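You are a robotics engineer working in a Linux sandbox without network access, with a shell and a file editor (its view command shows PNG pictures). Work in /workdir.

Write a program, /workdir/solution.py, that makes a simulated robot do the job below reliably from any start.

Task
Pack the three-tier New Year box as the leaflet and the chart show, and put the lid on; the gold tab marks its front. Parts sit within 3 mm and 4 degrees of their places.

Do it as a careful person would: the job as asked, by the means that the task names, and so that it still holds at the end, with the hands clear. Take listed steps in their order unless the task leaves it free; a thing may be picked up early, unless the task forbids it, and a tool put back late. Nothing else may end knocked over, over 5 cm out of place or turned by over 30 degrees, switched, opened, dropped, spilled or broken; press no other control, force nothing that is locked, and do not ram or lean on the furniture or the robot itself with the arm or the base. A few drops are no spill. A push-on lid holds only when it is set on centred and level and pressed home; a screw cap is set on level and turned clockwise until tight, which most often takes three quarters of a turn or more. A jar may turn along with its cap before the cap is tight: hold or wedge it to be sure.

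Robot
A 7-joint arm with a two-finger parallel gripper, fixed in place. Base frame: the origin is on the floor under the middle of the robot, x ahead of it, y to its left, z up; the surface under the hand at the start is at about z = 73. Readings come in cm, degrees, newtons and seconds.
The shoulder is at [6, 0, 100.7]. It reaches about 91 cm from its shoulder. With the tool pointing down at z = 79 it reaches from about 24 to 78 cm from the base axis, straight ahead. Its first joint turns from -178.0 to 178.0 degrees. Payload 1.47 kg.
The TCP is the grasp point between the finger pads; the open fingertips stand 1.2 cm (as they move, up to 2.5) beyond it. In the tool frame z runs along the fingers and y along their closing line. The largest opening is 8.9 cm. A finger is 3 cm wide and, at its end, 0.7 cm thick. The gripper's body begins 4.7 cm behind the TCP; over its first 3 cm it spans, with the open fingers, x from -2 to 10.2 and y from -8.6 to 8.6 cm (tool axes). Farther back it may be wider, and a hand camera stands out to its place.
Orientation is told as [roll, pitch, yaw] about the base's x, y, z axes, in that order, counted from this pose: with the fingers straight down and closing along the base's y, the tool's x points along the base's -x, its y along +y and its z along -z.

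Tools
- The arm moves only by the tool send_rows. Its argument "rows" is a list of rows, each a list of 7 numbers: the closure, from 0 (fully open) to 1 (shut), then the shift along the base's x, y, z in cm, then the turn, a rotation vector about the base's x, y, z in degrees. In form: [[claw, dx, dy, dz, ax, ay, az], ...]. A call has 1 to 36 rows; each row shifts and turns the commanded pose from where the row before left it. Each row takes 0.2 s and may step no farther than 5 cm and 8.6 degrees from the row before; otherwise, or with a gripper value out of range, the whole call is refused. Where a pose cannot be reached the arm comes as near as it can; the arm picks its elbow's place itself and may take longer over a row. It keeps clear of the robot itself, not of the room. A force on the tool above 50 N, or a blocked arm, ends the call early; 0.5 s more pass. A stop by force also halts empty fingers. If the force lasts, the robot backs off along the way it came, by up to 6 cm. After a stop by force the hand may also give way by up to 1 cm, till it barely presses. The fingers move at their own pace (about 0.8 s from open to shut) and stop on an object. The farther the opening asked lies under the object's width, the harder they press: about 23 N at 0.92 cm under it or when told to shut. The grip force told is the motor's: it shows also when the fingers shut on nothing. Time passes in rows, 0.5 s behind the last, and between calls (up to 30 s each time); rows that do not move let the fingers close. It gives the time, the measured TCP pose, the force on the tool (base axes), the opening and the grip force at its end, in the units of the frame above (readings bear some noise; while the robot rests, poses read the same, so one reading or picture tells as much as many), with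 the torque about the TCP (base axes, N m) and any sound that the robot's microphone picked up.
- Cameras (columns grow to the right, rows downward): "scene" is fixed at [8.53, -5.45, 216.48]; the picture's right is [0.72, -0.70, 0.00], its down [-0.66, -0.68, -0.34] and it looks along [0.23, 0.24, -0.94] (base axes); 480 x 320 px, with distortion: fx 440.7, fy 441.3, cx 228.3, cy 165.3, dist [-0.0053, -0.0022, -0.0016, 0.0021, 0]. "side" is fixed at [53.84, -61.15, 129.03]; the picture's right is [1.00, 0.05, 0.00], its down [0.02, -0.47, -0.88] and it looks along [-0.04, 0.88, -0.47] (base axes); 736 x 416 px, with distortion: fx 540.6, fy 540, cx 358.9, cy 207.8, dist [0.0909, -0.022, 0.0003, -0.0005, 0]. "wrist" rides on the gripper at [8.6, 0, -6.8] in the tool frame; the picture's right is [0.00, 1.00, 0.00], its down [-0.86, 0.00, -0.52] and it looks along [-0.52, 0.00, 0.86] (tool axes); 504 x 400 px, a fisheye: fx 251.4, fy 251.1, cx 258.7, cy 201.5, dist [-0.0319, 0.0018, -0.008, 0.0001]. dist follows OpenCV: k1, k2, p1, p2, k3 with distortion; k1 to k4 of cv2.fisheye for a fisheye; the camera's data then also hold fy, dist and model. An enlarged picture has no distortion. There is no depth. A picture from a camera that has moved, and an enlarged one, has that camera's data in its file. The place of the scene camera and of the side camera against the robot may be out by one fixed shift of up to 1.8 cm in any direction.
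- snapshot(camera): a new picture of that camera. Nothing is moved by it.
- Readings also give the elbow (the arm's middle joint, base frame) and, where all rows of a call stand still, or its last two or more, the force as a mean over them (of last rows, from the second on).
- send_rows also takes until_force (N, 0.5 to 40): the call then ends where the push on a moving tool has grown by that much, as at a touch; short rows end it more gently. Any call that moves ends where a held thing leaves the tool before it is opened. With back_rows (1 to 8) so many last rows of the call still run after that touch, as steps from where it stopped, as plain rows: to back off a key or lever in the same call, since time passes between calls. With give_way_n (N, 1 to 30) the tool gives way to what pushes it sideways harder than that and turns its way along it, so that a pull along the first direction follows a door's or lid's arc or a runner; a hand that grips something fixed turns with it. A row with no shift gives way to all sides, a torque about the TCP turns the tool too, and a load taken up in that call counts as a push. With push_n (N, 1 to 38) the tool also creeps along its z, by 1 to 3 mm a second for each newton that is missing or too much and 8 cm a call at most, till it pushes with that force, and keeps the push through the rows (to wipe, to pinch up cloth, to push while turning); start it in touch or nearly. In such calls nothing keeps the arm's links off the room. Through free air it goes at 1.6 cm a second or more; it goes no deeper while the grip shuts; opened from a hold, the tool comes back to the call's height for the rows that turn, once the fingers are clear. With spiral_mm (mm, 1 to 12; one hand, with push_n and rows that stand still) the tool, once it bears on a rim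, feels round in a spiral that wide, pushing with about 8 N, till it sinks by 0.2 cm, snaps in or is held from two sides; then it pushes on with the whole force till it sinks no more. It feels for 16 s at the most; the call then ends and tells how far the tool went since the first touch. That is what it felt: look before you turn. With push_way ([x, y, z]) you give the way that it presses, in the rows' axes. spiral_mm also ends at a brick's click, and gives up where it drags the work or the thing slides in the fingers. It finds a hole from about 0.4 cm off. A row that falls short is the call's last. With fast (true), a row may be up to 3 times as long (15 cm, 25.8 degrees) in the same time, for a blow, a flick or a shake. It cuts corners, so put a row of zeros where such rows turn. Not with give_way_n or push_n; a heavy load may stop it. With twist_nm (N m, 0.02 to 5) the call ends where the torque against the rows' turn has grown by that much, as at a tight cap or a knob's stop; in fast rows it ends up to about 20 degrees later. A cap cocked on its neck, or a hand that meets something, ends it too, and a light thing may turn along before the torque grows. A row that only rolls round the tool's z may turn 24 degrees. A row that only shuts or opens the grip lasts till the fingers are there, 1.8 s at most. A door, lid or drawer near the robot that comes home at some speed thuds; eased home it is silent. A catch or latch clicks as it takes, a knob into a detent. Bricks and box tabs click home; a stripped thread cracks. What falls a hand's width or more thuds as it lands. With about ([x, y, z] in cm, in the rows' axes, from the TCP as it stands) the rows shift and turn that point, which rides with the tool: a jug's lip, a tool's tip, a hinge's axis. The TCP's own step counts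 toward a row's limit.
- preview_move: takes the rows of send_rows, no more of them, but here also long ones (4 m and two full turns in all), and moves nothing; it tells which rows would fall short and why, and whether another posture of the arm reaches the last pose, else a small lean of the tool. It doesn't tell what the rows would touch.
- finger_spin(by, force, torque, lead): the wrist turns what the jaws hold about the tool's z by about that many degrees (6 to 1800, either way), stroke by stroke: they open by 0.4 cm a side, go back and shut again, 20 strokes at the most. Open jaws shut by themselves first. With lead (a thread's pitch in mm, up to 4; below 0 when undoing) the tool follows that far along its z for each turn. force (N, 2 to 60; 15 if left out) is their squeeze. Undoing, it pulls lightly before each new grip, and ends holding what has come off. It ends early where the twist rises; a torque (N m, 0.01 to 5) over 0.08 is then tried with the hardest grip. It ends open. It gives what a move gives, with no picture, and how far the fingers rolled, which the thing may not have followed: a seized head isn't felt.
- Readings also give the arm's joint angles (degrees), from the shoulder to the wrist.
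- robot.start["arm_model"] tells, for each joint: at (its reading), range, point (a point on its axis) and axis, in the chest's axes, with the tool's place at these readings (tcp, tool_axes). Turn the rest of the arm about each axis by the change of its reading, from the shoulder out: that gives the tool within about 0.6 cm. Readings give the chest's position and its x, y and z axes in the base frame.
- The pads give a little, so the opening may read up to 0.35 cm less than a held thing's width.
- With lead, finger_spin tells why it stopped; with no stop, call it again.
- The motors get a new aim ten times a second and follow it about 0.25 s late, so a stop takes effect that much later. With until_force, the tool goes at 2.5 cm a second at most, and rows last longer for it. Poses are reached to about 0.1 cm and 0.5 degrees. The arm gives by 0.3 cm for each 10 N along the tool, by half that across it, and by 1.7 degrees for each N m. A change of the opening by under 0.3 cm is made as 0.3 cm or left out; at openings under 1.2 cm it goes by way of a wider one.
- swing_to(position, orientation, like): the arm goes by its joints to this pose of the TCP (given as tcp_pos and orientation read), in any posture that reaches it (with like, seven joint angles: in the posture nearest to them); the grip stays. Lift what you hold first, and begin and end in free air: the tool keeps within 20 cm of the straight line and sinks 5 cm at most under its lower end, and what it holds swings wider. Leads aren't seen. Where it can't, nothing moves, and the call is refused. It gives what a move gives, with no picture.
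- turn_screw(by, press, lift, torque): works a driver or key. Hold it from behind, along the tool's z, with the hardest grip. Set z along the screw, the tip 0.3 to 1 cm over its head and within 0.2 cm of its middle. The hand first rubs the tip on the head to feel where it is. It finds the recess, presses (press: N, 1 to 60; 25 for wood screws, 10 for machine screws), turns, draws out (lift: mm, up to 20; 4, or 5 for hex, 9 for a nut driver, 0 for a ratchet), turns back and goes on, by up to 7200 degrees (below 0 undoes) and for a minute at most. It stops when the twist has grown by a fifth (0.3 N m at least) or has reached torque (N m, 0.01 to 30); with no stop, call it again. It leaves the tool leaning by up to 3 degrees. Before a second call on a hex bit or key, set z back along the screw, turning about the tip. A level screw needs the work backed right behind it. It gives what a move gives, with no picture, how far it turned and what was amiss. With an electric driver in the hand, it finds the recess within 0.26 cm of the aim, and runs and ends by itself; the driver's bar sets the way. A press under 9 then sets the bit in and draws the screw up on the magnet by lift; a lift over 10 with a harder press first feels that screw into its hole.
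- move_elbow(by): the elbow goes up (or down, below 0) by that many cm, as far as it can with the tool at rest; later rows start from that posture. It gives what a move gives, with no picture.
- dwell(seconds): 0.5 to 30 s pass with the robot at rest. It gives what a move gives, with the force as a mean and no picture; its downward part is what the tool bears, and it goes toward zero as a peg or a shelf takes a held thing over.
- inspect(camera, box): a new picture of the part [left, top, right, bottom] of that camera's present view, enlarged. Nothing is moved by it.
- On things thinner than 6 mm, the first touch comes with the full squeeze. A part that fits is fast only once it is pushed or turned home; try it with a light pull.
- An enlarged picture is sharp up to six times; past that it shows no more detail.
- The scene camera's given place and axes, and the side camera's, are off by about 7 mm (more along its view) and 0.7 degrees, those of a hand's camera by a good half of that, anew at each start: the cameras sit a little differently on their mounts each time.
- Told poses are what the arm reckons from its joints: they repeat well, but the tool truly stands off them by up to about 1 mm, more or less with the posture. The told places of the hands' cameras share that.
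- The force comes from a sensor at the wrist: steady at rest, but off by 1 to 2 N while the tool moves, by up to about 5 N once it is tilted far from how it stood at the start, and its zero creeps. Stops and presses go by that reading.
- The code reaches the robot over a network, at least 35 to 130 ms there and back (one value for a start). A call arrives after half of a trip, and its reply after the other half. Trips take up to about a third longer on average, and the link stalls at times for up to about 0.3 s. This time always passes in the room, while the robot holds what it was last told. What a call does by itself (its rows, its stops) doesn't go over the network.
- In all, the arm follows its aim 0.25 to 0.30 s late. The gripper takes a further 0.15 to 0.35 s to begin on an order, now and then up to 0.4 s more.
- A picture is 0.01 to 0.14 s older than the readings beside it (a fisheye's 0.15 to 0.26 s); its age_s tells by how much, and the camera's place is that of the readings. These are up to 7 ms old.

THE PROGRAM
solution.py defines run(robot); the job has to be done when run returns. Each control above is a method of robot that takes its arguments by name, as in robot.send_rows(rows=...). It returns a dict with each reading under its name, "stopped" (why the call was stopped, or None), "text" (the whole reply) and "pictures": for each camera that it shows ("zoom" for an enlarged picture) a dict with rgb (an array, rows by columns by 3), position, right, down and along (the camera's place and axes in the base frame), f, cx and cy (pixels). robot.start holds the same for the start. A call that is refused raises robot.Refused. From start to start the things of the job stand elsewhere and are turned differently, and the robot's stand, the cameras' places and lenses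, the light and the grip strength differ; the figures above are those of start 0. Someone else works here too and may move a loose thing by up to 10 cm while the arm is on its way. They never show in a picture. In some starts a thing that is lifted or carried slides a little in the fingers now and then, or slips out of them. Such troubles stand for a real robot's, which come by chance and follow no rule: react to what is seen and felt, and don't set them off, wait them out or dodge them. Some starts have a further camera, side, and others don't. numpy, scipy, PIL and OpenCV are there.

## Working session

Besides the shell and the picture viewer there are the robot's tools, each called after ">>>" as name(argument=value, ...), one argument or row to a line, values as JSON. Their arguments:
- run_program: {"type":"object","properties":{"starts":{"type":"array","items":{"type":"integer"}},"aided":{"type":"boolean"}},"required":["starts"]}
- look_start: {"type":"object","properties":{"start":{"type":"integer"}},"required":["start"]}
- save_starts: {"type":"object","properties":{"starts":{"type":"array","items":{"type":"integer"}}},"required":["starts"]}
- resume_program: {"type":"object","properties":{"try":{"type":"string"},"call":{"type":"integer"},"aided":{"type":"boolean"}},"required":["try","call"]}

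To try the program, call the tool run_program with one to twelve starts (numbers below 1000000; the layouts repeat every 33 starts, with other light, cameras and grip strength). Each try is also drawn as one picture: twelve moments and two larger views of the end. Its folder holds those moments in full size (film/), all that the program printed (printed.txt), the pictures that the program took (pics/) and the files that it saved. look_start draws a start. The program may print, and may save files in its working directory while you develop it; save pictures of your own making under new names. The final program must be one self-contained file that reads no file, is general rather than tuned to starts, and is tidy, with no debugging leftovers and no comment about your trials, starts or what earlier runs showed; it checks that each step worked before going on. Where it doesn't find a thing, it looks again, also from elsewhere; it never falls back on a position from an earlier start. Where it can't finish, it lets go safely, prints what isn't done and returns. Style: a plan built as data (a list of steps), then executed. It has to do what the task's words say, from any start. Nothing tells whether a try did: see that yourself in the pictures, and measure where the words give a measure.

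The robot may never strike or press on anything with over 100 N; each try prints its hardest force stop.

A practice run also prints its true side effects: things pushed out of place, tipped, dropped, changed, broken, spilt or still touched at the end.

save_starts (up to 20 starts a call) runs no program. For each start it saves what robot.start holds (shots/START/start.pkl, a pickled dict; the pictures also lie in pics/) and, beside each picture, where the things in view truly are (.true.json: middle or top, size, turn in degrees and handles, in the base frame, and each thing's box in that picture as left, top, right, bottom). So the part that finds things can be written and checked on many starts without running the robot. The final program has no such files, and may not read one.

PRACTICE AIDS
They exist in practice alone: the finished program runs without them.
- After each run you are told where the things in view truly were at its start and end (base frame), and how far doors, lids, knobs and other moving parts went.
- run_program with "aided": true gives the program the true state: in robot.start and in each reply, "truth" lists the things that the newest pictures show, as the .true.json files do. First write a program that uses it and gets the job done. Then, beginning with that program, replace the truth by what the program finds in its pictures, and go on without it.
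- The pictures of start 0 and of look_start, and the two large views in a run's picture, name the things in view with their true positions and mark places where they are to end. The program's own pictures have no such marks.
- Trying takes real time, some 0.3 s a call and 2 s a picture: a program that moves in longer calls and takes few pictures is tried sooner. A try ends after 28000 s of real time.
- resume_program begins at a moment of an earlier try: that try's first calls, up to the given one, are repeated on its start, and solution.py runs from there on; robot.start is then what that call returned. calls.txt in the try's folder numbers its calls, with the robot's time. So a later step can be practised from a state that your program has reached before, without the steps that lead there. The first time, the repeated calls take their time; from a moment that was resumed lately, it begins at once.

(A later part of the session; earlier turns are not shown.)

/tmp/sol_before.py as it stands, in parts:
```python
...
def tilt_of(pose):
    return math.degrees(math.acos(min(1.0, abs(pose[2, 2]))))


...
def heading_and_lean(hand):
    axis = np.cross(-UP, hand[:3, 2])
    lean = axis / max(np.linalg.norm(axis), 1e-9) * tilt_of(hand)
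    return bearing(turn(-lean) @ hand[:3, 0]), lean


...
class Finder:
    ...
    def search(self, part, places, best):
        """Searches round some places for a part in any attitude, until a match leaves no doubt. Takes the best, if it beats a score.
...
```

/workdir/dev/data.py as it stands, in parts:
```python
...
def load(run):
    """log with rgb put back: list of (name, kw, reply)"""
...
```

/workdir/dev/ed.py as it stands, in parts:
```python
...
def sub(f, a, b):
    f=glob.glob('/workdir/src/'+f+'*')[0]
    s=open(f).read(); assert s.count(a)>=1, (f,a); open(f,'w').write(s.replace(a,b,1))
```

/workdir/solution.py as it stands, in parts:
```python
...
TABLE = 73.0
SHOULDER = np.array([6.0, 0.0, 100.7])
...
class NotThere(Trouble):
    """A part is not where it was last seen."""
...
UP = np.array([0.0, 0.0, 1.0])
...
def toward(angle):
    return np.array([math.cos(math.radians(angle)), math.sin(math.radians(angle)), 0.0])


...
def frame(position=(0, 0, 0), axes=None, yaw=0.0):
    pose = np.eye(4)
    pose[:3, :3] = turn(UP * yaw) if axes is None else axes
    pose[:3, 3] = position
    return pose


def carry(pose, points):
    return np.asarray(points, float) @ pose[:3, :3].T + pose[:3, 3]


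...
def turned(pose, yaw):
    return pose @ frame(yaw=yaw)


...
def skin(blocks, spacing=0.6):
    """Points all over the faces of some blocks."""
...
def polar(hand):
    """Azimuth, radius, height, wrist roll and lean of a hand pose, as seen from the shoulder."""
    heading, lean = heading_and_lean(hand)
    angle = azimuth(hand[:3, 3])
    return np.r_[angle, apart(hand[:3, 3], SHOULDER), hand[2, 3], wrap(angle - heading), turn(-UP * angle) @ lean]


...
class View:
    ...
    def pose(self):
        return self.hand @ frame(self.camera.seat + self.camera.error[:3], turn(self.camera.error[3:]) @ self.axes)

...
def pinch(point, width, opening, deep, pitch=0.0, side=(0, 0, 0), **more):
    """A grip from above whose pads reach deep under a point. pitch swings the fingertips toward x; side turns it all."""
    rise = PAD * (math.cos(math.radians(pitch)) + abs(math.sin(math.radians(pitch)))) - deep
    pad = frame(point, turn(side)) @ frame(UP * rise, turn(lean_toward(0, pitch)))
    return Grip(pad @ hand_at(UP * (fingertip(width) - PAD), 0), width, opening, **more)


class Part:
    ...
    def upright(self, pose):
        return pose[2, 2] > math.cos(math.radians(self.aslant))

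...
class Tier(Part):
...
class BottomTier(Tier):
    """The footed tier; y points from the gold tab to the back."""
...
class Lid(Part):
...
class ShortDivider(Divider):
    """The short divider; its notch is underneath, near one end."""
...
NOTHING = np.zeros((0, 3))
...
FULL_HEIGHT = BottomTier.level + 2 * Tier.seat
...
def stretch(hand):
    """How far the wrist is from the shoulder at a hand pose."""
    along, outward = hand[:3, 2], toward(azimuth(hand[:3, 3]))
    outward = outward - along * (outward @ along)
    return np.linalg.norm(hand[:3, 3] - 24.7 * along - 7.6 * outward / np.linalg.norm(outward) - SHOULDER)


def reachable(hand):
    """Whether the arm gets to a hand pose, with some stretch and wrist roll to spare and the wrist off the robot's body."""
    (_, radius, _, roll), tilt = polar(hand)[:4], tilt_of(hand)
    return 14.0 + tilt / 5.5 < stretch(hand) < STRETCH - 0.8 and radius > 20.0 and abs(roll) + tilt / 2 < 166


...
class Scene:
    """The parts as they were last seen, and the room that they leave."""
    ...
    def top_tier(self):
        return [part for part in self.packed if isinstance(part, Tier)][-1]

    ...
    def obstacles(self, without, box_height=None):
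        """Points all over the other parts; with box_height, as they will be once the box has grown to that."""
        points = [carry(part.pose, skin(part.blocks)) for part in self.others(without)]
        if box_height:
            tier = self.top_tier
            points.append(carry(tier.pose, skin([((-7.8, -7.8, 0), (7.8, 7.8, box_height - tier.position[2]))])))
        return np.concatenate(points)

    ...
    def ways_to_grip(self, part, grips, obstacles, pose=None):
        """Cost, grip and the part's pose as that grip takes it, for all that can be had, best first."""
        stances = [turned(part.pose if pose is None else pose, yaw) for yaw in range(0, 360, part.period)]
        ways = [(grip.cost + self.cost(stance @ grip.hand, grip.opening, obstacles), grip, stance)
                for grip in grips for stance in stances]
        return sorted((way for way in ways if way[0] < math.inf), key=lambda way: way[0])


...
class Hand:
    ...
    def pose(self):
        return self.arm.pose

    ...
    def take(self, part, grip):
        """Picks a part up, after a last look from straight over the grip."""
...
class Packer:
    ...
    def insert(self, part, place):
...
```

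```bash
cd /workdir; ls dev | head -100 | tr '\n' ' '; ls shots | tr '\n' ' '; python3 - <<'E'
import pickle
s=pickle.load(open('shots/0/start.pkl','rb'))
m=s['arm_model']
print(m if not isinstance(m,dict) else {k:v for k,v in m.items()})
E
cat dev/build.sh dev/final.sh dev/debug.py | head -120
```

```text
bench.py bench.sh bench_make.py bench_ov.py bench_show.py bench_why.py build.sh cases.pkl cfg.py collect.py corrupt.py cupb.py cupb.sh cupb_run.py data.py debug.py drops.py e100.py e101.py e102.py e103.py e104.py e50.py e51.py e52.py e60.py e90.py e91.py e92.py ed.py exp1.py exp_phys.py exp_phys2.py exp_right.py exp_survey.py exp_topple.py final.sh harness.py inject.py lg.py lib0.py meas.py meas2.py meas3.py meas4.py meas5.py mont.py mos.py off.py offs.py ov.py p.sh res.py rs.py show.py shp.py shp2.py slips.py slips2.py state.py sum.sh t1.py t10.py t11.py t12.py t13.py t14.py t15.py t16.py t17.py t18.py t19.py t2.py t20.py t21.py t22.py t23.py t24.py t25.py t26.py t27.py t28.py t3.py t30.pkl t30.py t31.py t4.py t40.py t40.sh t41.py t42.py t43.py t43.sh t44.py t45.py t46.py t46.sh t47.py t48.py t49.py 0 1 10 11 12 13 14 15 16 17 18 19 2 20 21 22 3 4 5 6 7 8 9 {'at': [52.84, -17.19, 0.01, 132.25, -0.02, 65.02, -127.23], 'range': [[-175.0, 175.0], [-116.0, 118.0], [-175.0, 175.0], [-3.0, 181.0], [-175.0, 175.0], [-95.0, 178.0], [-175.0, 175.0]], 'point': [[6.0, 0.0, 0.0], [6.0, 0.0, 0.0], [0.77, -6.9, 27.99], [3.8, -2.9, 29.54], [24.52, 24.44, 22.05], [24.52, 24.44, 22.05], [29.1, 30.49, 12.34]], 'axis': [[0.0, 0.0, 1.0], [-0.797, 0.604, 0.0], [-0.1785, -0.2356, 0.9553], [-0.7971, 0.6039, 0.0], [0.547, 0.722, -0.4236], [-0.7972, 0.6038, -0.0003], [-0.0006, -0.0014, -1.0]], 'slides': [False, False, False, False, False, False, False], 'tcp': [29.09, 30.46, -2.64], 'tool_axes':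 [[-1.0, -0.0016, 0.0006], [-0.0016, 1.0, -0.0014], [-0.0006, -0.0014, -1.0]]}
#!/bin/bash
# usage: build.sh [extra files]; always appends the harness
cd /workdir; (for f in src/*.py "$@"; do cat $f; echo; echo; done; cat dev/harness.py) > solution.py; python3 -m py_compile solution.py
#!/bin/bash
# the clean build
cd /workdir; python3 - <<'P'
import glob
open('solution.py','w').write('\n\n'.join(open(f).read().strip('\n')+'\n' for f in sorted(glob.glob('src/*.py'))))
P
python3 -m py_compile solution.py; wc -l solution.py
# ---- development prints
np.set_printoptions(precision=2, suppress=True, linewidth=200)
_fit0 = fit
_DBG = []
def _call(): return len(_REC.log) - 1 if _REC else -1
def _wrap(cls, name):
    f = cls.__dict__[name]
    def g(self, *a, **k):
        old = self.pose.copy(); pose, sup = r = f(self, *a, **k); d = np.linalg.inv(old) @ pose
        print(f"   [{_call()}] {name} {type(self).__name__} {self.name}: at {pose[:3,3]} yaw {yaw_of(pose):.1f} tilt {tilt_of(pose):.1f} d {d[:3,3]} sup {sup:.2f}")
        _REC.log[-1][2].setdefault("dbg", []).append((name, type(self).__name__, self.name, old, pose, sup))
        return r
    setattr(cls, name, g)
for _c in (Part, Rack, Cup, Tray):
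    for _n in ("measure", "refine", "retrace"):
        if _n in _c.__dict__: _wrap(_c, _n)
def fit(part, views, guess, freedom, *a):
    pose, sup = _fit0(part, views, guess, freedom, *a)
    import sys as _s; who = _s._getframe(1).f_code.co_name
    who = "see_held" if who == "in_fingers" else who
    if who in ("see_held", "see_box"):
        d = np.linalg.inv(guess) @ pose
        print(f"   [{_call()}] {who} {part.name}: at {pose[:3,3]} yaw {yaw_of(pose):.2f} d {d[:3,3]} {turn_of(d[:3,:3])} sup {sup:.2f}")
        _REC.log[-1][2].setdefault("dbg", []).append((who, type(part).__name__, part.name, guess, pose, sup))
    return pose, sup
_cal0 = calibrate
def calibrate(camera, part, views):
    s = _cal0(camera, part, views); print(f"   [{_call()}] calibrate {s:.2f} {camera.error} {part.position} {yaw_of(part.pose):.1f}")
    _REC.log[-1][2]["camera_error"] = camera.error.copy(); return s
_lower0 = Hand.lower
def _lower(self, goal, pace, force, *a):
    r = _lower0(self, goal, pace, force, *a); d = np.linalg.inv(goal) @ self.pose
    print(f"   [{_call()}] lower f{force}: {r:.2f} over; side {d[:2,3]} {turn_of(d[:3,:3])} F {_REC.log[-1][2]['contact_force']} roll {polar(goal)[3]:.0f} {'STOP' if self.arm.stopped else ''}")
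    return r
Hand.lower = _lower
_unl0 = Cup.unlikeness
def _unl(self, view):
    u = _unl0(self, view); print("      ", [(k, round(v, 2)) for k, v in sorted(u.items(), key=lambda e: e[1])[:2]]); return u
Cup.unlikeness = _unl
_feel0 = Hand.feel
def _feel(self, goal, pace, *a):
    r = _feel0(self, goal, pace, *a); d = np.linalg.inv(goal) @ self.pose
    if not r or pace < 0.1: print(f"   [{_call()}] feel {pace}: {'free' if r else 'STOP'} {d[:3,3]} {turn_of(d[:3,:3])} F {_REC.log[-1][2]['contact_force']}")
    return r
Hand.feel = _feel
_like0 = likeliest
def likeliest(shape, poses, *a):
    pose, score = _like0(shape, poses, *a)
    print(f"   [{_call()}] likeliest {len(poses)}: at {pose[:3,3]} up {pose[2,:3]} score {score:.2f}")
    return pose, score
_loc0 = Finder.locate
def _loc(self, part, place, reach):
    r = _loc0(self, part, place, reach)
    if r[0] > 0.75 * TELLING:
        key = "divider" if isinstance(part, Divider) else "lacquer tier" if isinstance(part, Tier) else part.name.split()[0]
        c = part.hull(pose=r[1]).mean(0); T = [e[2].get("truth") for e in _REC.log[-3:] if e[2].get("truth")]
        t = min([x for x in (T[-1] if T else []) if key in x["name"]], key=lambda x: np.linalg.norm(x["centre"] - c), default=None)
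        print(f"   [{_call()}] LOCATED {part.name} middle {c} up {r[1][2,:3]} score {r[0]:.2f} truth", t and (t["centre"], t["tilt"]))
        _REC.log[-1][2].setdefault("dbg", []).append(("locate", type(part).__name__, part.name, r[1], r[1], 1.0))
    return r
Finder.locate = _loc
_ns0 = Packer.next_stand
def _ns(self, part, ways):
    grip, stance, place = r = _ns0(self, part, ways); a, b = stance @ grip.hand, place @ grip.hand
    print(f"   [{_call()}] NEXT {part.name} of {len(ways)} ways: width {grip.width} open {grip.opening} pick {a[:3,3]} up {a[2,:3]} -> place {b[:3,3]} up {b[2,:3]} part up {place[2,:3]}")
    return r
Packer.next_stand = _ns
_wd0 = Scene.way_to_drag
def _wd(self, part):
    t = _time.process_time(); r = _wd0(self, part); print(f"   [{_call()}] DRAG {part.name}", r and (r[0][:3, 3], r[0][2, :3], r[1][:3, 3] - part.position), "%.0f s" % (_time.process_time() - t)); return r
Scene.way_to_drag = _wd
_wn0 = Scene.way_to_nudge
def _wn(self, part, goal):
    r = _wn0(self, part, goal); print(f"   [{_call()}] NUDGE {part.name}", r and (r[0][:3, 3], r[0][2, :3]), goal[:3, 3] - part.position, "turn %.0f" % angle_between(goal, part.pose)); return r
Scene.way_to_nudge = _wn
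_fits0 = Part.fits
def _fits(self, off):
    r = _fits0(self, off); print(f"{self.name}: off {off[:3, 3]} turn {turn_of(off[:3, :3]).round(1)}", "" if r else "MISFIT"); return r
Part.fits = _fits
_loc1, _LOCS = Finder.locate, [0, 0]
def _loc2(self, part, place, reach):
    r = _loc1(self, part, place, reach); _LOCS[0] = 0 if r[0] > TELLING else _LOCS[0] + 1; _LOCS[1] += 1
    if _LOCS[0] > 9 or _LOCS[1] > 30: raise Missing("DEV CAP on searches")
    return r
Finder.locate = _loc2
_fb0 = Finder.still_stands
def _fb(self, part):
    r = _fb0(self, part)
    if isinstance(part, Divider): print(f"   [{_call()}] FELL BACK {part.name}", r)
    return r
Finder.still_stands = _fb
```

```bash
cd /workdir; cat > /tmp/t1.py <<'E'
import sys; sys.path.insert(0,'/workdir')
from solution import *
tier=Tier('t',frame((54.7,-0.3,90.4),yaw=-92))
d=ShortDivider('s',frame((37.5,44.3,77.4),yaw=-113+180))
place=frame((0,-3.2,d.seat),yaw=-90)
for g in d.grips:
    a,b=d.pose@g.hand, tier.pose@place@g.hand
    print('pick roll',polar(a)[3].round(1),reachable(a),'place roll',polar(b)[3].round(1),reachable(b))
l=Lid('l',frame((19.2,81.0,74.15),yaw=122))
for g,p in zip(l.grips,(0,12,20,28,36,-12,-20)):
    print(p,[round(float(stretch(turned(l.pose,y)@g.hand)),1) for y in (0,90,180,270)])
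E
python3 /tmp/t1.py
```

```text
pick roll -12.6 True place roll -178.3 False
pick roll 167.8 False place roll 1.8 True
0 [74.5, 74.5, 74.5, 74.5]
12 [70.6, 78.2, 78.7, 71.1]
20 [68.4, 80.8, 81.6, 69.2]
28 [66.4, 83.3, 84.4, 67.5]
36 [64.8, 85.9, 87.3, 66.1]
-12 [78.7, 71.1, 70.6, 78.2]
-20 [81.6, 69.2, 68.4, 80.8]
```

```bash
cd /workdir; cat > dev/lay.py <<'E'
import json,glob,math,collections,numpy as np
rows=collections.defaultdict(list)
for s in range(23):
    seen={}
    for f in glob.glob(f'/workdir/shots/{s}/pics/*.true.json')+glob.glob(f'/workdir/shots/{s}/*.true.json'):
        d=json.load(open(f))
        d=d if isinstance(d,list) else d.get('things',d)
        for t in d:
            c=t.get('centre') or t.get('middle') or t.get('top')
            seen[(t['name'],round(c[0]),round(c[1]))]=t
    for (n,x,y),t in seen.items():
        rows[n].append((s,math.hypot(x-6,y),math.degrees(math.atan2(y,x-6))))
    if s==0: print(t)
for n,v in rows.items():
    v=np.array(v); print(f"{n:22s} n={len(v):3d} r {np.sort(v[:,1])[[0,1,len(v)//2,-2,-1]].round()} az {v[:,2].min():.0f}..{v[:,2].max():.0f}") if len(v)>2 else print(n,v)
E
python3 dev/lay.py; cat dev/state.py | head -60; cat dev/harness.py | head -70
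```

```text
{'name': 'chestnut cup', 'centre': [71.0, 33.3, 74.8], 'size': [4.6, 4.6, 3.7], 'yaw': 170.0, 'tilt': 0, 'foot_top_z': [73.0, 76.7], 'box': [273, 104, 286, 118]}
footed bottom tier     n= 23 r [36. 37. 49. 57. 59.] az -14..47
lacquer tier           n= 46 r [32. 34. 52. 68. 68.] az 11..76
lacquer lid            n= 23 r [64. 66. 76. 77. 79.] az 33..81
long divider           n=115 r [41. 43. 58. 70. 71.] az 34..97
short divider          n= 23 r [39. 44. 52. 61. 61.] az 46..101
taro cup               n= 23 r [38. 41. 58. 82. 83.] az -51..39
carrot cup             n= 23 r [33. 35. 63. 73. 86.] az -45..38
lotus root cup         n= 23 r [28. 28. 48. 69. 69.] az -54..50
kelp roll cup          n= 23 r [36. 38. 66. 78. 78.] az -57..21
black bean cup         n= 23 r [27. 27. 52. 73. 74.] az -47..47
chestnut cup           n= 23 r [26. 27. 53. 72. 73.] az -40..46
# ---- saving and resuming (practice only); goes last
import pickle as _pk, os as _os
_STEP = [0]
def _save(packer, lost=None):
    sc, cam = packer.scene, packer.hand.camera
    f = f"views_{packer.finder.surveys}.pkl"
    if not _os.path.exists(f): _pk.dump([{**v.__dict__, "rgb": v.rgb.astype(np.uint8), "camera": None} for v in packer.finder.views], open(f, "wb"))
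    parts = [(type(p).__name__, {k: v for k, v in p.__dict__.items() if k != "rough_grips"}) for p in sc.parts.values()]
    _pk.dump(dict(step=_STEP[0], parts=parts, packed=[p.name for p in sc.packed], papers=sc.papers, spread=sc.spread, error=cam.error, views=f, surveys=packer.finder.surveys, lost=lost,
                  first={**cam.first.__dict__, "rgb": cam.first.rgb[:, :, :1].astype(np.uint8) * 0, "clear": None, "camera": None}, seat=cam.seat), open(f"state_{_call()}.pkl", "wb"))
    print(f"   [{_call()}] STATE step {_STEP[0]}")
def _stepper(title, action):
    def go(packer, *a):
        _STEP[0] = title
        if packer.scene.packed: _save(packer)
        return action(packer, *a)
    return go
PLAN = [(t, _stepper(t, a), d) for t, a, d in PLAN]
_again0 = Packer.find_again
def _again(self, part, place, *a):
    _save(self, (part.name, place)); return _again0(self, part, place, *a)
Packer.find_again = _again
if globals().get("_RESUME"):
    _S = _pk.load(open(f"/workdir/runs/{_RESUME[0]}/state_{_RESUME[1]}.pkl", "rb"))
    def _view(d, cam):
        v = View.__new__(View); v.__dict__.update(d, rgb=d["rgb"].astype(np.float32), camera=cam); return v
    def _cam(self, robot, arm):
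        self.robot, self.arm, self.seat, self.error = robot, arm, _S["seat"], _S["error"]; self.first = _view(_S["first"], self)
    Camera.__init__ = _cam
    def _load(packer):
        sc = packer.scene
        for kind, d in _S["parts"]:
            p = globals()[kind](d["name"]); p.__dict__.update(d); sc.parts[p.name] = p
        sc.packed, sc.papers, sc.spread = [sc.parts[n] for n in _S["packed"]], _S["papers"], _S["spread"]
        packer.finder.surveys = _S["surveys"]
        packer.finder.views = [_view(d, packer.hand.camera) for d in _pk.load(open(f"/workdir/runs/{_RESUME[0]}/{_S['views']}", "rb"))]
        _v = packer.finder.views; packer.finder.views = [_view(d, packer.hand.camera) for d in _pk.load(open(sorted(__import__("glob").glob(f"/workdir/runs/{_RESUME[0]}/views_*.pkl"))[0], "rb"))]
        packer.finder.remember(sc.parts["rack"]); packer.finder.views = _v
        packer.hand.arm.set_opening(packer.hand.arm.gap); _STEP[0] = _S["step"]
        if _S["lost"]: packer.find_again(sc.parts[_S["lost"][0]], _S["lost"][1], False)
    _k = [t for t, _, _ in PLAN].index(_S["step"])
    PLAN = [("load", _load, ())] + PLAN[_k:_k + _RESUME[2]]
    if "_seen" in globals() and _S["lost"]: _seen[_S["lost"][0]] = 1


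# ======================= development harness =======================
import pickle as _pickle, time as _time, traceback as _tb
class _Rec:
    def __init__(s, robot):
        s._r = robot; s.Refused = robot.Refused; s.start = robot.start; s.log = []; s._add("start", {}, robot.start)
    def _add(s, name, kw, r):
        r = dict(r); r["pictures"] = {k: {a: b for a, b in v.items() if a != "rgb"} for k, v in (r.get("pictures") or {}).items()}
        s.log.append((name, kw, r))
    def __getattr__(s, name):
        f = getattr(s._r, name)
        def call(**kw):
            try: r = f(**kw)
            except s.Refused as e:
                s.log.append((name, kw, {"refused": str(e)})); print(f"   [{len(s.log)-1}] {name} REFUSED {e}"); raise
            s._add(name, kw, r)
            if r.get("stopped") and "as was asked" not in r["stopped"]: print(f"   [{len(s.log)-1}] {name} stopped: {r['stopped']} at {r.get('tcp_pos')} F {r.get('contact_force')} M {r.get('moment')}")
            for k in r:
                if 'sound' in k or 'heard' in k: print(f"   [{len(s.log)-1}] {k}: {r[k]}")
            return r
        return call
_run = run
_REC = None
def run(robot):
    global _REC
    _REC = rec = _Rec(robot); t = _time.time()
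    try: _run(rec)
    except BaseException:
        _tb.print_exc(); raise
    finally:
        _pickle.dump(rec.log, open("log.pkl", "wb")); print("real time %.0f s, cpu %.0f s, %d calls" % (_time.time() - t, _time.process_time(), len(rec.log)))
        print("\n" * 2500)
```

```bash
cd /workdir; cp -r src src_old12; cp solution.py solution_049.py; cat dev/ed.py; cd dev; python3 - <<'E'
from ed import sub
sub('50_room','''    def handy(self, part, pose):
        """Whether a part at a pose stands upright and can be gripped for packing, even once the box has grown."""
        return part.upright(pose) and bool(self.ways_to_grip(part, part.grips, self.obstacles(part, FULL_HEIGHT), pose))
''','''    def best_place(self, part, grip):
        """The cost of a part's easiest place in the top tier in some grip, and that place."""
        costs = [self.cost(self.top_tier.pose @ place @ part.slant @ grip.hand, part.parting, NOTHING) for place in part.places]
        return min(zip(costs, part.places), key=lambda way: way[0], default=(0.0, None))

    def ways_to_pack(self, part, obstacles, pose):
        """Like ways_to_grip, with the place as well, for an upright part and the grips in which the hand gets there."""
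        ends = [(grip, *self.best_place(part, grip)) for grip in part.grips if part.upright(pose)]
        ways = [(cost + extra, grip, stance, place) for grip, extra, place in ends if extra < math.inf
                for cost, _, stance in self.ways_to_grip(part, [grip], obstacles, pose)]
        return sorted(ways, key=lambda way: way[0])

    def handy(self, part, pose):
        """Whether a part at a pose can be gripped for packing, even once the box has grown."""
        return bool(self.ways_to_pack(part, self.obstacles(part, FULL_HEIGHT), pose))
''')
sub('80_packer','''        ways = part.upright(part.pose) and self.scene.ways_to_grip(part, part.grips, self.scene.obstacles(part, box_height))
        return bool(ways) or not part.rough_grips
''','''        return not part.rough_grips or bool(self.scene.ways_to_pack(part, self.scene.obstacles(part, box_height), part.pose))
''')
sub('80_packer','''        scene, tier = self.scene, self.scene.top_tier
        options = []
        for cost, grip, stance in scene.ways_to_grip(part, part.grips, scene.obstacles(part))[:12]:
            hands = [(tier.pose @ place @ part.slant @ grip.hand, place) for place in part.places]
            options += [(cost + scene.cost(hand, part.parting, NOTHING), grip, stance, place) for hand, place in hands]
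        cost, grip, stance, place = min(options, key=lambda option: option[0], default=(math.inf,) * 4)
        if cost == math.inf:
            raise NotThere(f"there is no way to grip the {part.name}")
        part.pose = stance
        self.hand.take(part, grip)
        self.insert(part, place)
        part.pose = part.stood = tier.pose @ place
''','''        ways = self.scene.ways_to_pack(part, self.scene.obstacles(part), part.pose)
        if not ways:
            raise NotThere(f"there is no way to grip the {part.name}")
        _, grip, part.pose, place = ways[0]
        self.hand.take(part, grip)
        self.insert(part, place)
        part.pose = part.stood = self.scene.top_tier.pose @ place
''')
E
cd ..; grep -n "upright" src/*.py
```

```text
import glob
def sub(f, a, b):
    f=glob.glob('/workdir/src/'+f+'*')[0]
    s=open(f).read(); assert s.count(a)>=1, (f,a); open(f,'w').write(s.replace(a,b,1))
src/40_parts.py:67:    def upright(self, pose):
src/40_parts.py:214:        """Lying flat, it is taken by its long edges and stood on end; from there, by its faces, it is stood upright."""
src/40_parts.py:244:        """It stands upright, and may have slid along."""
src/40_parts.py:273:        for standing in filter(self.upright, pose @ np.array(self.flips[:2])):
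src/50_room.py:221:        return place if part.upright(off) and (np.abs(off[:3, 3]) < reach).all() and (part.perches or abs(yaw_of(off)) < 4) else None
src/50_room.py:229:        """Like ways_to_grip, with the place as well, for an upright part and the grips in which the hand gets there."""
src/50_room.py:230:        ends = [(grip, *self.best_place(part, grip)) for grip in part.grips if part.upright(pose)]
src/70_finder.py:100:        """Looks whether a divider stands upright where it last did. There only its top may show well."""
src/70_finder.py:101:        if not isinstance(part, Divider) or not part.upright(part.stood):
src/70_finder.py:118:        """Where, and how far round, to search for a part that was not found standing upright."""
src/70_finder.py:158:        if not isinstance(part, Cup) or not cup.upright(pose) or self.scene.cell_of(cup) is not None:
src/80_packer.py:109:        if isinstance(part, Divider) and part.upright(pose):
src/80_packer.py:118:        if part.upright(pose):
src/80_packer.py:151:        """Takes a part that is far off, hemmed in, aslant or fallen over one move toward standing upright at a spare place."""
```

```bash
cd /workdir/dev; python3 - <<'E'
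from ed import sub
sub('50_room','''for an upright part and the grips in which the hand gets there."""
        ends = [(grip, *self.best_place(part, grip)) for grip in part.grips if part.upright(pose)]''','''for the grips in which the hand gets there."""
        ends = [(grip, *self.best_place(part, grip)) for grip in part.grips]''')
sub('50_room','''        """Whether a part at a pose can be gripped for packing, even once the box has grown."""
        return bool(self.ways_to_pack(part, self.obstacles(part, FULL_HEIGHT), pose))
''','''        """Whether a part at a pose stands upright and can be gripped for packing, even once the box has grown."""
        return part.upright(pose) and bool(self.ways_to_pack(part, self.obstacles(part, FULL_HEIGHT), pose))
''')
sub('80_packer','''        return not part.rough_grips or bool(self.scene.ways_to_pack(part, self.scene.obstacles(part, box_height), part.pose))
''','''        ways = part.upright(part.pose) and self.scene.ways_to_pack(part, self.scene.obstacles(part, box_height), part.pose)
        return bool(ways) or not part.rough_grips
''')
sub('40_parts','''    grips = [pinch((0, 0, 2.05), 2.25, 4.5, 1.55, pitch) for pitch in (0, 12, 20, 28, 36, -12, -20)]
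''','''    grips = [pinch((0, 0, 2.05), 2.25, 4.5, 1.55, pitch, (0, 0, yaw), cost=cost)
             for pitch in (0, 12, 20, 28, 36, 45, -12, -20) for yaw, cost in ((0, 0.0), (30, 2.0), (-30, 2.0))]
''')
E
cd ..; bash dev/final.sh; cat > dev/reach.py <<'E'
import sys; sys.path.insert(0,'/workdir')
from solution import *
def scene(boxr, boxaz, boxyaw, n):
    sc=Scene()
    for k in range(n):
        t=(BottomTier if k==0 else Tier)('t%d'%k, frame(SHOULDER*[1,1,0]+toward(boxaz)*boxr+UP*(BottomTier.level+5.2*k),yaw=boxaz-90+boxyaw))
        sc.parts[t.name]=t; sc.packed.append(t)
    return sc
K={'tier':(Tier,5.8,(0,0,0),2),'lid':(Lid,1.15,(0,0,0),3),'long':(Divider,4.4,(0,0,0),3),'cross':(CrossDivider,4.4,(0,0,90),2),'short':(ShortDivider,4.4,(0,-3.2,-90),3),
   'cup':(Cup,2.65,(3.73,3.73,45),3),'tray':(Tray,2.0,(0,3.73,0),3)}
for name in sys.argv[1:]:
    kind,h,(x,y,yaw),n=K[name]
    for box in ((34,0,0),(60,0,15)):
        sc=scene(*box,n); p=kind('carrot'); sc.parts['p']=p
        p.places=[frame((x,y,p.seat),yaw=yaw+e) for e in range(0,360,max(p.period,90))]
        ob=sc.obstacles(p) if False else np.concatenate([carry(t.pose,skin(t.blocks)) for t in sc.packed])
        print(name,box)
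        for r in (20,22,24,28,32,40,60,68,70,72,74,76,78,80,82,84,86,88):
            line=''
            for rel in range(0,p.period,10 if p.period>90 else 5):
                p.pose=frame(SHOULDER*[1,1,0]+toward(70)*r+UP*(TABLE+h),yaw=70+rel)
                line+='.' if sc.ways_to_pack(p,ob,p.pose) else 'i' if sc.ways_to_grip(p,p.rough_grips,ob) else 'X'
            if set(line)!={'.'}: print('  ',r,line)
E
cd dev; (python3 reach.py tier lid long tray > /tmp/r1.txt &  python3 reach.py short cup > /tmp/r2.txt; wait); cat /tmp/r1.txt /tmp/r2.txt
```

```text
2294 solution.py
tier (34, 0, 0)
   80 XXXXXXXXXXXXXXXXXX
   82 XXXXXXXXXXXXXXXXXX
   84 XXXXXXXXXXXXXXXXXX
   86 XXXXXXXXXXXXXXXXXX
   88 XXXXXXXXXXXXXXXXXX
tier (60, 0, 15)
   80 XXXXXXXXXXXXXXXXXX
   82 XXXXXXXXXXXXXXXXXX
   84 XXXXXXXXXXXXXXXXXX
   86 XXXXXXXXXXXXXXXXXX
   88 XXXXXXXXXXXXXXXXXX
lid (34, 0, 0)
   88 XXXXXXXXXXXXXXXXXX
lid (60, 0, 15)
   88 XXXXXXXXXXXXXXXXXX
long (34, 0, 0)
   20 ii.iiiiiiiiiiiii.i
   22 ii...............i
   72 ........iXi.......
   74 iiiiiiiiXXXiiiiiii
   76 iiiiiiiXXXXXiiiiii
   78 iiiiiiiXXXXXiiiiii
   80 iiiiiiiXXXXXiiiiii
   82 iiiiiiXXXXXXXiiiii
   84 iiiiiiXXXXXXXiiiii
   86 iiiiiXXXXXXXXXiiii
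   88 iiiiiXXXXXXXXXiiii
long (60, 0, 15)
   20 ii.iiiiiiiiiiiii.i
   22 ii...............i
   72 ........iXi.......
   74 iiiiiiiiXXXiiiiiii
   76 iiiiiiiXXXXXiiiiii
   78 iiiiiiiXXXXXiiiiii
   80 iiiiiiiXXXXXiiiiii
   82 iiiiiiXXXXXXXiiiii
   84 iiiiiiXXXXXXXiiiii
   86 iiiiiXXXXXXXXXiiii
   88 iiiiiXXXXXXXXXiiii
tray (34, 0, 0)
   20 iii......i......ii
   22 iii.............ii
   24 iii.............ii
   28 iii.............ii
   32 iii.............ii
   72 .........X........
   74 ........XXX.......
   76 .......XXXXX......
   78 ......iXXXXXi.....
   80 .....iXXXXXXXi....
   82 ....iXXXXXXXXXi...
   84 .iiiXXXXXXXXXXXiii
   86 iiXXXXXXXXXXXXXXXi
   88 XXXXXXXXXXXXXXXXXX
tray (60, 0, 15)
   20 iii......i......ii
   22 iii.............ii
   24 iii.............ii
   28 iii.............ii
   32 iii.............ii
   72 .........X........
   74 ........XXX.......
   76 .......XXXXX......
   78 ......iXXXXXi.....
   80 .....iXXXXXXXi....
   82 ....iXXXXXXXXXi...
   84 .iiiXXXXXXXXXXXiii
   86 iiXXXXXXXXXXXXXXXi
   88 XXXXXXXXXXXXXXXXXX
short (34, 0, 0)
   20 iiiiiiiiiiiiiiiiiiiiiiiiiiiiiiiiiiii
   22 ii...........iiiiiiiiiii...........i
   24 ii.................................i
   28 ii.................................i
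   32 ii.................................i
   40 ii.................................i
   60 ii.................................i
   68 ii.................................i
   70 ii.................................i
   72 iiiiiiiiiXii.............iiXiiiiiiii
   74 iiiiiiiiXXXiiiiiiiiiiiiiiiXXXiiiiiii
   76 iiiiiiiXXXXXiiiiiiiiiiiiiXXXXXiiiiii
   78 iiiiiiiXXXXXiiiiiiiiiiiiiXXXXXiiiiii
   80 iiiiiiXXXXXXXiiiiiiiiiiiXXXXXXXiiiii
   82 iiiiiiXXXXXXXiiiiiiiiiiiXXXXXXXiiiii
   84 iiiiiXXXXXXXXXiiiiiiiiiXXXXXXXXXiiii
   86 iiiiiXXXXXXXXXiiiiiiiiiXXXXXXXXXiiii
   88 iiiiXXXXXXXXXXXiiiiiiiXXXXXXXXXXXiii
short (60, 0, 15)
   20 iiiiiiiiiiiiiiiiiiiiiiiiiiiiiiiiiiii
   22 ii...............iii...............i
   72 .......iiXii.............iiXii......
   74 iiiiiiiiXXXiiiiiiiiiiiiiiiXXXiiiiiii
   76 iiiiiiiXXXXXiiiiiiiiiiiiiXXXXXiiiiii
   78 iiiiiiiXXXXXiiiiiiiiiiiiiXXXXXiiiiii
   80 iiiiiiXXXXXXXiiiiiiiiiiiXXXXXXXiiiii
   82 iiiiiiXXXXXXXiiiiiiiiiiiXXXXXXXiiiii
   84 iiiiiXXXXXXXXXiiiiiiiiiXXXXXXXXXiiii
   86 iiiiiXXXXXXXXXiiiiiiiiiXXXXXXXXXiiii
   88 iiiiXXXXXXXXXXXiiiiiiiXXXXXXXXXXXiii
cup (34, 0, 0)
   20 iii
   72 iii
   74 iii
   76 iii
   78 iii
   80 iii
   82 iii
   84 iii
   86 iii
   88 XXX
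cup (60, 0, 15)
   20 iii
   72 iii
   74 iii
   76 iii
   78 iii
   80 iii
   82 iii
   84 iii
   86 iii
   88 XXX
```

```bash
cd /workdir; cat > dev/lay2.py <<'E'
import json,glob,math,collections,numpy as np,pickle,re,os
for s in range(23):
    seen={}
    for f in glob.glob(f'/workdir/shots/{s}/pics/*.true.json')+glob.glob(f'/workdir/shots/{s}/*.true.json'):
        d=json.load(open(f))
        d=d if isinstance(d,list) else d.get('things',d)
        for t in d:
            c=t['centre']; seen[(t['name'],round(c[0]),round(c[1]))]=t
    out=[]
    def rel(t):
        x,y=t['centre'][:2]; az=math.degrees(math.atan2(y,x-6)); return math.hypot(x-6,y), (t['yaw']-az+90)%180-90
    L=max((rel(t) for t in seen.values() if t['name']=='long divider'))
    S=[rel(t) for t in seen.values() if t['name']=='short divider'][0]
    B=[rel(t) for t in seen.values() if t['name'].startswith('footed')][0]
    tr=None
    for f in sorted(glob.glob('/workdir/runs/*/state_*.pkl')):
        n=int(re.search(r'start(\d+)',f).group(1))
        if n%33==s:
            st=pickle.load(open(f,'rb'))
            if st['step'].startswith('bottom tier: divider from left'):
                P={d['name']:d['pose'] for k,d in st['parts']}
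                p=P['prawn tray']; tr=rel({'centre':p[:3,3],'yaw':math.degrees(math.atan2(p[1,0],p[0,0]))})
                cups=[rel({'centre':d['pose'][:3,3],'yaw':0})[0] for k,d in st['parts'] if k=='Cup']
                break
    print(s,'far long %.0f %.0f'%L,' short %.0f %.0f'%S,' box %.0f %.0f'%B,' tray',tr and '%.0f %.0f'%tr, tr and 'cups %.0f..%.0f'%(min(cups),max(cups)))
E
python3 dev/lay2.py
```

```text
0 far long 61 52  short 50 41  box 51 90  tray 59 -77 cups 35..81
1 far long 60 46  short 50 34  box 45 -87  tray 63 25 cups 31..73
2 far long 63 49  short 53 39  box 55 89  tray 59 19 cups 40..82
3 far long 61 48  short 52 37  box 51 84  tray 56 -53 cups 35..83
4 far long 62 47  short 52 36  box 49 85  tray 65 80 cups 31..71
5 far long 58 53  short 47 42  box 45 -86  tray 73 -52 cups 30..82
6 far long 62 42  short 53 30  box 49 -8  tray 47 -44 cups 58..79
7 far long 68 35  short 61 23  box 35 79  tray 41 5 cups 31..65
8 far long 59 52  short 49 41  box 52 -88  tray 37 -53 cups 32..84
9 far long 56 47  short 46 33  box 44 4  tray 62 57 cups 27..70
10 far long 64 54  short 53 44  box 52 90  tray 61 -42 cups 37..78
11 far long 63 59  short 51 50  box 57 5  tray 57 -82 cups 33..77
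12 far long 70 40  short 62 29  box 37 65  tray 68 86 cups 29..69
13 far long 64 50  short 54 40  box 55 -87  tray 53 67 cups 39..74
14 far long 54 48  short 44 35  box 46 -87  tray 57 -54 cups 28..78
15 far long 71 50  short 61 41  box 50 74  tray 49 -45 cups 26..72
16 far long 67 51  short 56 42  box 58 -1  tray 58 -51 cups 38..81
17 far long 69 53  short 58 44  box 54 85  tray 50 -31 cups 35..78
18 far long 62 54  short 51 44  box 49 90  tray 50 48 cups 33..73
19 far long 60 52  short 50 41  box 45 1  tray 32 -51 cups 41..74
20 far long 50 56  short 39 44  box 45 -74  tray 56 -50 cups 27..86
21 far long 67 34  short 59 22  box 52 77  tray 50 -4 cups 29..69
22 far long 58 47  short 48 35  box 47 89  tray 43 -66 cups 33..74
```

```bash
cd /workdir; cat > dev/exp_regrip.py <<'E'
# ---- practice: every divider is regripped; the lid is taken slantwise
_wp0 = Scene.ways_to_pack
def _wp(self, part, obstacles, pose):
    if isinstance(part, ShortDivider) and not part.strayed and pose is part.pose: return []
    ways = _wp0(self, part, obstacles, pose)
    if isinstance(part, Lid):
        odd = [w for w in ways if w[1].cost > 0 and tilt_of(w[1].hand) > _PITCH]
        ways = odd or ways
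        if ways: print("   LID grip tilt %.0f heading %.0f cost %.1f" % (tilt_of(ways[0][1].hand), heading_and_lean(ways[0][1].hand)[0], ways[0][0]))
    return ways
Scene.ways_to_pack = _wp
_PITCH = 25
PLAN = [s for s in PLAN if s[0] in ("find the parts", "top tier: divider from left to right", "top tier: short divider in the front half", "lid on")]
E
bash dev/build.sh dev/debug.py dev/exp_regrip.py dev/state.py; cat dev/lg.py | head -30; cat dev/p.sh
```

```text
import sys,re; from data import *
L=load(glob.glob('/workdir/runs/'+sys.argv[1]+'*')[0])
for k in range(int(sys.argv[2]),min(len(L),int(sys.argv[3])+1)):
    n,kw,r=L[k]
    if n in('snapshot','inspect'): continue
    m=re.search(r'out of reach[^|\n]*',r.get('text',''))
    print(k,n,len(kw.get('rows',[])),r.get('tcp_pos'),r.get('orientation'),'F',r.get('contact_force'),'gap',r.get('finger_gap'),'J',[round(x) for x in r.get('joint angles',[])],(r.get('stopped') or '')[:60],m.group(0)[44:] if m else '',r.get('refused',''))
#!/bin/bash
# usage: p.sh RUN [tail]
grep -v '^$' /workdir/runs/$1*/printed.txt | grep -v "see_held\|see_box\|measure Cup\|^       \[\|feel 0.04" | cut -c1-${3:-200} | tail -n ${2:-60}
```

>>> run_program(
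  starts=[23,26,24,25],
  aided=true,
)

```text
start 23: the program ran to its end; ended at 330 s after 163 calls; force stops 0; side effects: none; picture: runs/050_start23/film.png
truly, at the start (base frame, cm): footed bottom tier middle [54.2, -0.4, 76.5], turned -92.0 degrees; lacquer tier middle [40.0, 21.7, 75.9], turned -90.0 degrees; lacquer tier middle [65.9, 20.4, 75.9], turned -84.0 degrees; lacquer lid middle [64.6, 41.6, 74.6], turned 2.0 degrees; long divider middle [51.2, 38.3, 75.6], turned -113.0 degrees; long divider middle [48.5, 39.4, 75.6], turned -113.0 degrees; long divider middle [45.7, 40.6, 75.6], turned -113.0 degrees; long divider middle [43.0, 41.8, 75.6], turned -113.0 degrees; long divider middle [40.2, 42.9, 75.6], turned -113.0 degrees; short divider middle [37.5, 44.3, 75.6], turned -113.0 degrees; taro cup middle [60.5, -17.5, 75.8], turned 108.0 degrees; carrot cup middle [69.6, -49.2, 74.8], turned 2.0 degrees; lotus root cup middle [45.5, -24.8, 75.8], turned -27.0 degrees; kelp roll cup middle [71.8, -7.9, 74.8], turned -79.0 degrees; black bean cup middle [37.6, -1.9, 74.8], turned 111.0 degrees; chestnut cup middle [54.9, -40.9, 75.8], turned -52.0 degrees
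truly, at the end (base frame, cm): footed bottom tier middle [54.2, -0.4, 76.5], turned -92.0 degrees; lacquer tier middle [40.0, 21.7, 75.9], turned -90.0 degrees; lacquer tier middle [65.9, 20.4, 75.9], turned -84.0 degrees; lacquer lid middle [54.6, -0.5, 81.0], turned -3.0 degrees; long divider middle [51.2, 38.3, 75.6], turned -113.0 degrees; long divider middle [54.6, -0.4, 76.9], turned -93.0 degrees; long divider middle [45.7, 40.6, 75.6], turned -113.0 degrees; long divider middle [43.0, 41.8, 75.6], turned -113.0 degrees; long divider middle [40.2, 42.9, 75.6], turned -113.0 degrees; short divider middle [51.4, -0.3, 76.9], turned -2.0 degrees; taro cup middle [60.5, -17.5, 75.8], turned 108.0 degrees; carrot cup middle [69.6, -49.2, 74.8], turned 2.0 degrees; lotus root cup middle [45.5, -24.8, 75.8], turned -27.0 degrees; kelp roll cup middle [71.8, -7.9, 74.8], turned -79.0 degrees; black bean cup middle [37.6, -1.9, 74.8], turned 111.0 degrees; chestnut cup middle [54.9, -40.9, 75.8], turned -52.0 degrees

start 26: the program ran to its end; ended at 333 s after 165 calls; force stops 0; side effects: none; picture: runs/050_start26/film.png
truly, at the start (base frame, cm): footed bottom tier middle [39.6, 41.4, 76.5], turned -51.0 degrees; lacquer tier middle [15.7, 47.0, 75.9], turned -138.0 degrees; lacquer tier middle [30.8, 61.2, 75.9], turned -54.0 degrees; lacquer lid middle [19.2, 81.0, 74.6], turned 122.0 degrees; long divider middle [9.7, 67.8, 75.6], turned -45.0 degrees; long divider middle [7.6, 65.7, 75.6], turned -45.0 degrees; long divider middle [5.4, 63.5, 75.6], turned -45.0 degrees; long divider middle [3.3, 61.4, 75.6], turned -45.0 degrees; long divider middle [1.2, 59.3, 75.6], turned -45.0 degrees; short divider middle [-1.1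, 57.3, 75.6], turned -45.0 degrees; taro cup middle [55.2, 28.8, 75.8], turned -129.0 degrees; carrot cup middle [71.5, 34.6, 74.8], turned -63.0 degrees; lotus root cup middle [76.7, 28.6, 74.8], turned 44.0 degrees; kelp roll cup middle [78.7, 13.4, 75.8], turned 50.0 degrees; black bean cup middle [37.9, 22.4, 74.8], turned -146.0 degrees; chestnut cup middle [27.1, 27.6, 74.8], turned 44.0 degrees
truly, at the end (base frame, cm): footed bottom tier middle [39.6, 41.4, 76.5], turned -51.0 degrees; lacquer tier middle [15.7, 47.0, 75.9], turned -138.0 degrees; lacquer tier middle [30.8, 61.2, 75.9], turned -54.0 degrees; lacquer lid middle [39.9, 41.8, 81.0], turned 129.0 degrees; long divider middle [9.7, 67.8, 75.6], turned -45.0 degrees; long divider middle [39.9, 41.7, 76.9], turned -51.0 degrees; long divider middle [5.4, 63.5, 75.6], turned -45.0 degrees; long divider middle [3.3, 61.4, 75.6], turned -45.0 degrees; long divider middle [1.2, 59.3, 75.6], turned -45.0 degrees; short divider middle [37.4, 39.7, 76.9], turned 39.0 degrees; taro cup middle [55.2, 28.8, 75.8], turned -129.0 degrees; carrot cup middle [71.5, 34.6, 74.8], turned -63.0 degrees; lotus root cup middle [76.7, 28.6, 74.8], turned 44.0 degrees; kelp roll cup middle [78.7, 13.4, 75.8], turned 50.0 degrees; black bean cup middle [37.9, 22.4, 74.8], turned -146.0 degrees; chestnut cup middle [27.1, 27.6, 74.8], turned 44.0 degrees

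start 24: the program ran to its end; ended at 404 s after 202 calls; force stops 0; side effects: none; picture: runs/050_start24/film.png
truly, at the start (base frame, cm): footed bottom tier middle [44.1, -9.6, 76.5], turned 84.0 degrees; lacquer tier middle [35.5, 13.7, 75.9], turned -89.0 degrees; lacquer tier middle [55.9, 11.0, 75.9], turned -96.0 degrees; lacquer lid middle [57.3, 31.1, 74.6], turned -88.0 degrees; long divider middle [43.9, 31.2, 75.6], turned -87.0 degrees; long divider middle [40.9, 31.1, 75.6], turned -87.0 degrees; long divider middle [37.9, 30.9, 75.6], turned -87.0 degrees; long divider middle [34.9, 30.8, 75.6], turned -87.0 degrees; long divider middle [31.9, 30.7, 75.6], turned -87.0 degrees; short divider middle [28.9, 30.7, 75.6], turned -87.0 degrees; taro cup middle [51.6, -58.4, 74.8], turned 153.0 degrees; carrot cup middle [30.2, -43.5, 74.8], turned 153.0 degrees; lotus root cup middle [46.4, -33.4, 75.8], turned -130.0 degrees; kelp roll cup middle [63.2, -60.0, 74.8], turned 122.0 degrees; black bean cup middle [60.0, -5.4, 74.8], turned -22.0 degrees; chestnut cup middle [29.0, -23.1, 74.8], turned -104.0 degrees
truly, at the end (base frame, cm): footed bottom tier middle [44.1, -9.7, 76.5], turned 84.0 degrees; lacquer tier middle [35.5, 13.7, 75.9], turned -89.0 degrees; lacquer tier middle [55.9, 11.0, 75.9], turned -96.0 degrees; lacquer lid middle [43.8, -9.6, 81.0], turned 174.0 degrees; long divider middle [43.9, 31.2, 75.6], turned -87.0 degrees; long divider middle [43.7, -9.6, 76.9], turned 84.0 degrees; long divider middle [37.9, 30.9, 75.6], turned -87.0 degrees; long divider middle [34.9, 30.8, 75.6], turned -87.0 degrees; long divider middle [31.9, 30.7, 75.6], turned -87.0 degrees; short divider middle [46.9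, -10.0, 76.9], turned 174.0 degrees; taro cup middle [51.6, -58.4, 74.8], turned 153.0 degrees; carrot cup middle [30.2, -43.5, 74.8], turned 153.0 degrees; lotus root cup middle [46.4, -33.4, 75.8], turned -130.0 degrees; kelp roll cup middle [63.2, -60.0, 74.8], turned 122.0 degrees; black bean cup middle [60.0, -5.4, 74.8], turned -22.0 degrees; chestnut cup middle [29.0, -23.1, 74.8], turned -104.0 degrees

start 25: the program ran to its end; ended at 306 s after 148 calls; force stops 0; side effects: none; picture: runs/050_start25/film.png
truly, at the start (base frame, cm): footed bottom tier middle [57.9, 2.2, 76.5], turned -91.0 degrees; lacquer tier middle [47.0, 21.3, 75.9], turned -94.0 degrees; lacquer tier middle [65.8, 21.0, 75.9], turned -90.0 degrees; lacquer lid middle [66.7, 38.5, 74.6], turned -92.0 degrees; long divider middle [53.4, 43.2, 75.6], turned -91.0 degrees; long divider middle [50.4, 43.2, 75.6], turned -91.0 degrees; long divider middle [47.4, 43.3, 75.6], turned -91.0 degrees; long divider middle [44.4, 43.3, 75.6], turned -91.0 degrees; long divider middle [41.4, 43.4, 75.6], turned -91.0 degrees; short divider middle [38.4, 43.7, 75.6], turned -91.0 degrees; taro cup middle [57.5, -37.0, 75.8], turned 32.0 degrees; carrot cup middle [43.0, -45.4, 74.8], turned -173.0 degrees; lotus root cup middle [56.7, -24.0, 75.8], turned 150.0 degrees; kelp roll cup middle [64.9, -43.7, 75.8], turned 22.0 degrees; black bean cup middle [74.0, -15.6, 74.8], turned -105.0 degrees; chestnut cup middle [39.8, 5.9, 74.8], turned 73.0 degrees
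truly, at the end (base frame, cm): footed bottom tier middle [57.9, 2.2, 76.5], turned -91.0 degrees; lacquer tier middle [47.0, 21.3, 75.9], turned -94.0 degrees; lacquer tier middle [65.8, 21.0, 75.9], turned -90.0 degrees; lacquer lid middle [58.3, 2.2, 81.0], turned -91.0 degrees; long divider middle [53.3, 43.2, 75.6], turned -91.0 degrees; long divider middle [58.3, 2.2, 76.9], turned -91.0 degrees; long divider middle [47.3, 43.3, 75.6], turned -91.0 degrees; long divider middle [44.3, 43.3, 75.6], turned -91.0 degrees; long divider middle [41.3, 43.4, 75.6], turned -91.0 degrees; short divider middle [55.2, 2.3, 76.9], turned -1.0 degrees; taro cup middle [57.5, -37.0, 75.8], turned 32.0 degrees; carrot cup middle [43.0, -45.4, 74.8], turned -173.0 degrees; lotus root cup middle [56.7, -24.0, 75.8], turned 150.0 degrees; kelp roll cup middle [64.9, -43.7, 75.8], turned 22.0 degrees; black bean cup middle [74.0, -15.6, 74.8], turned -105.0 degrees; chestnut cup middle [39.8, 5.9, 74.8], turned 73.0 degrees
```

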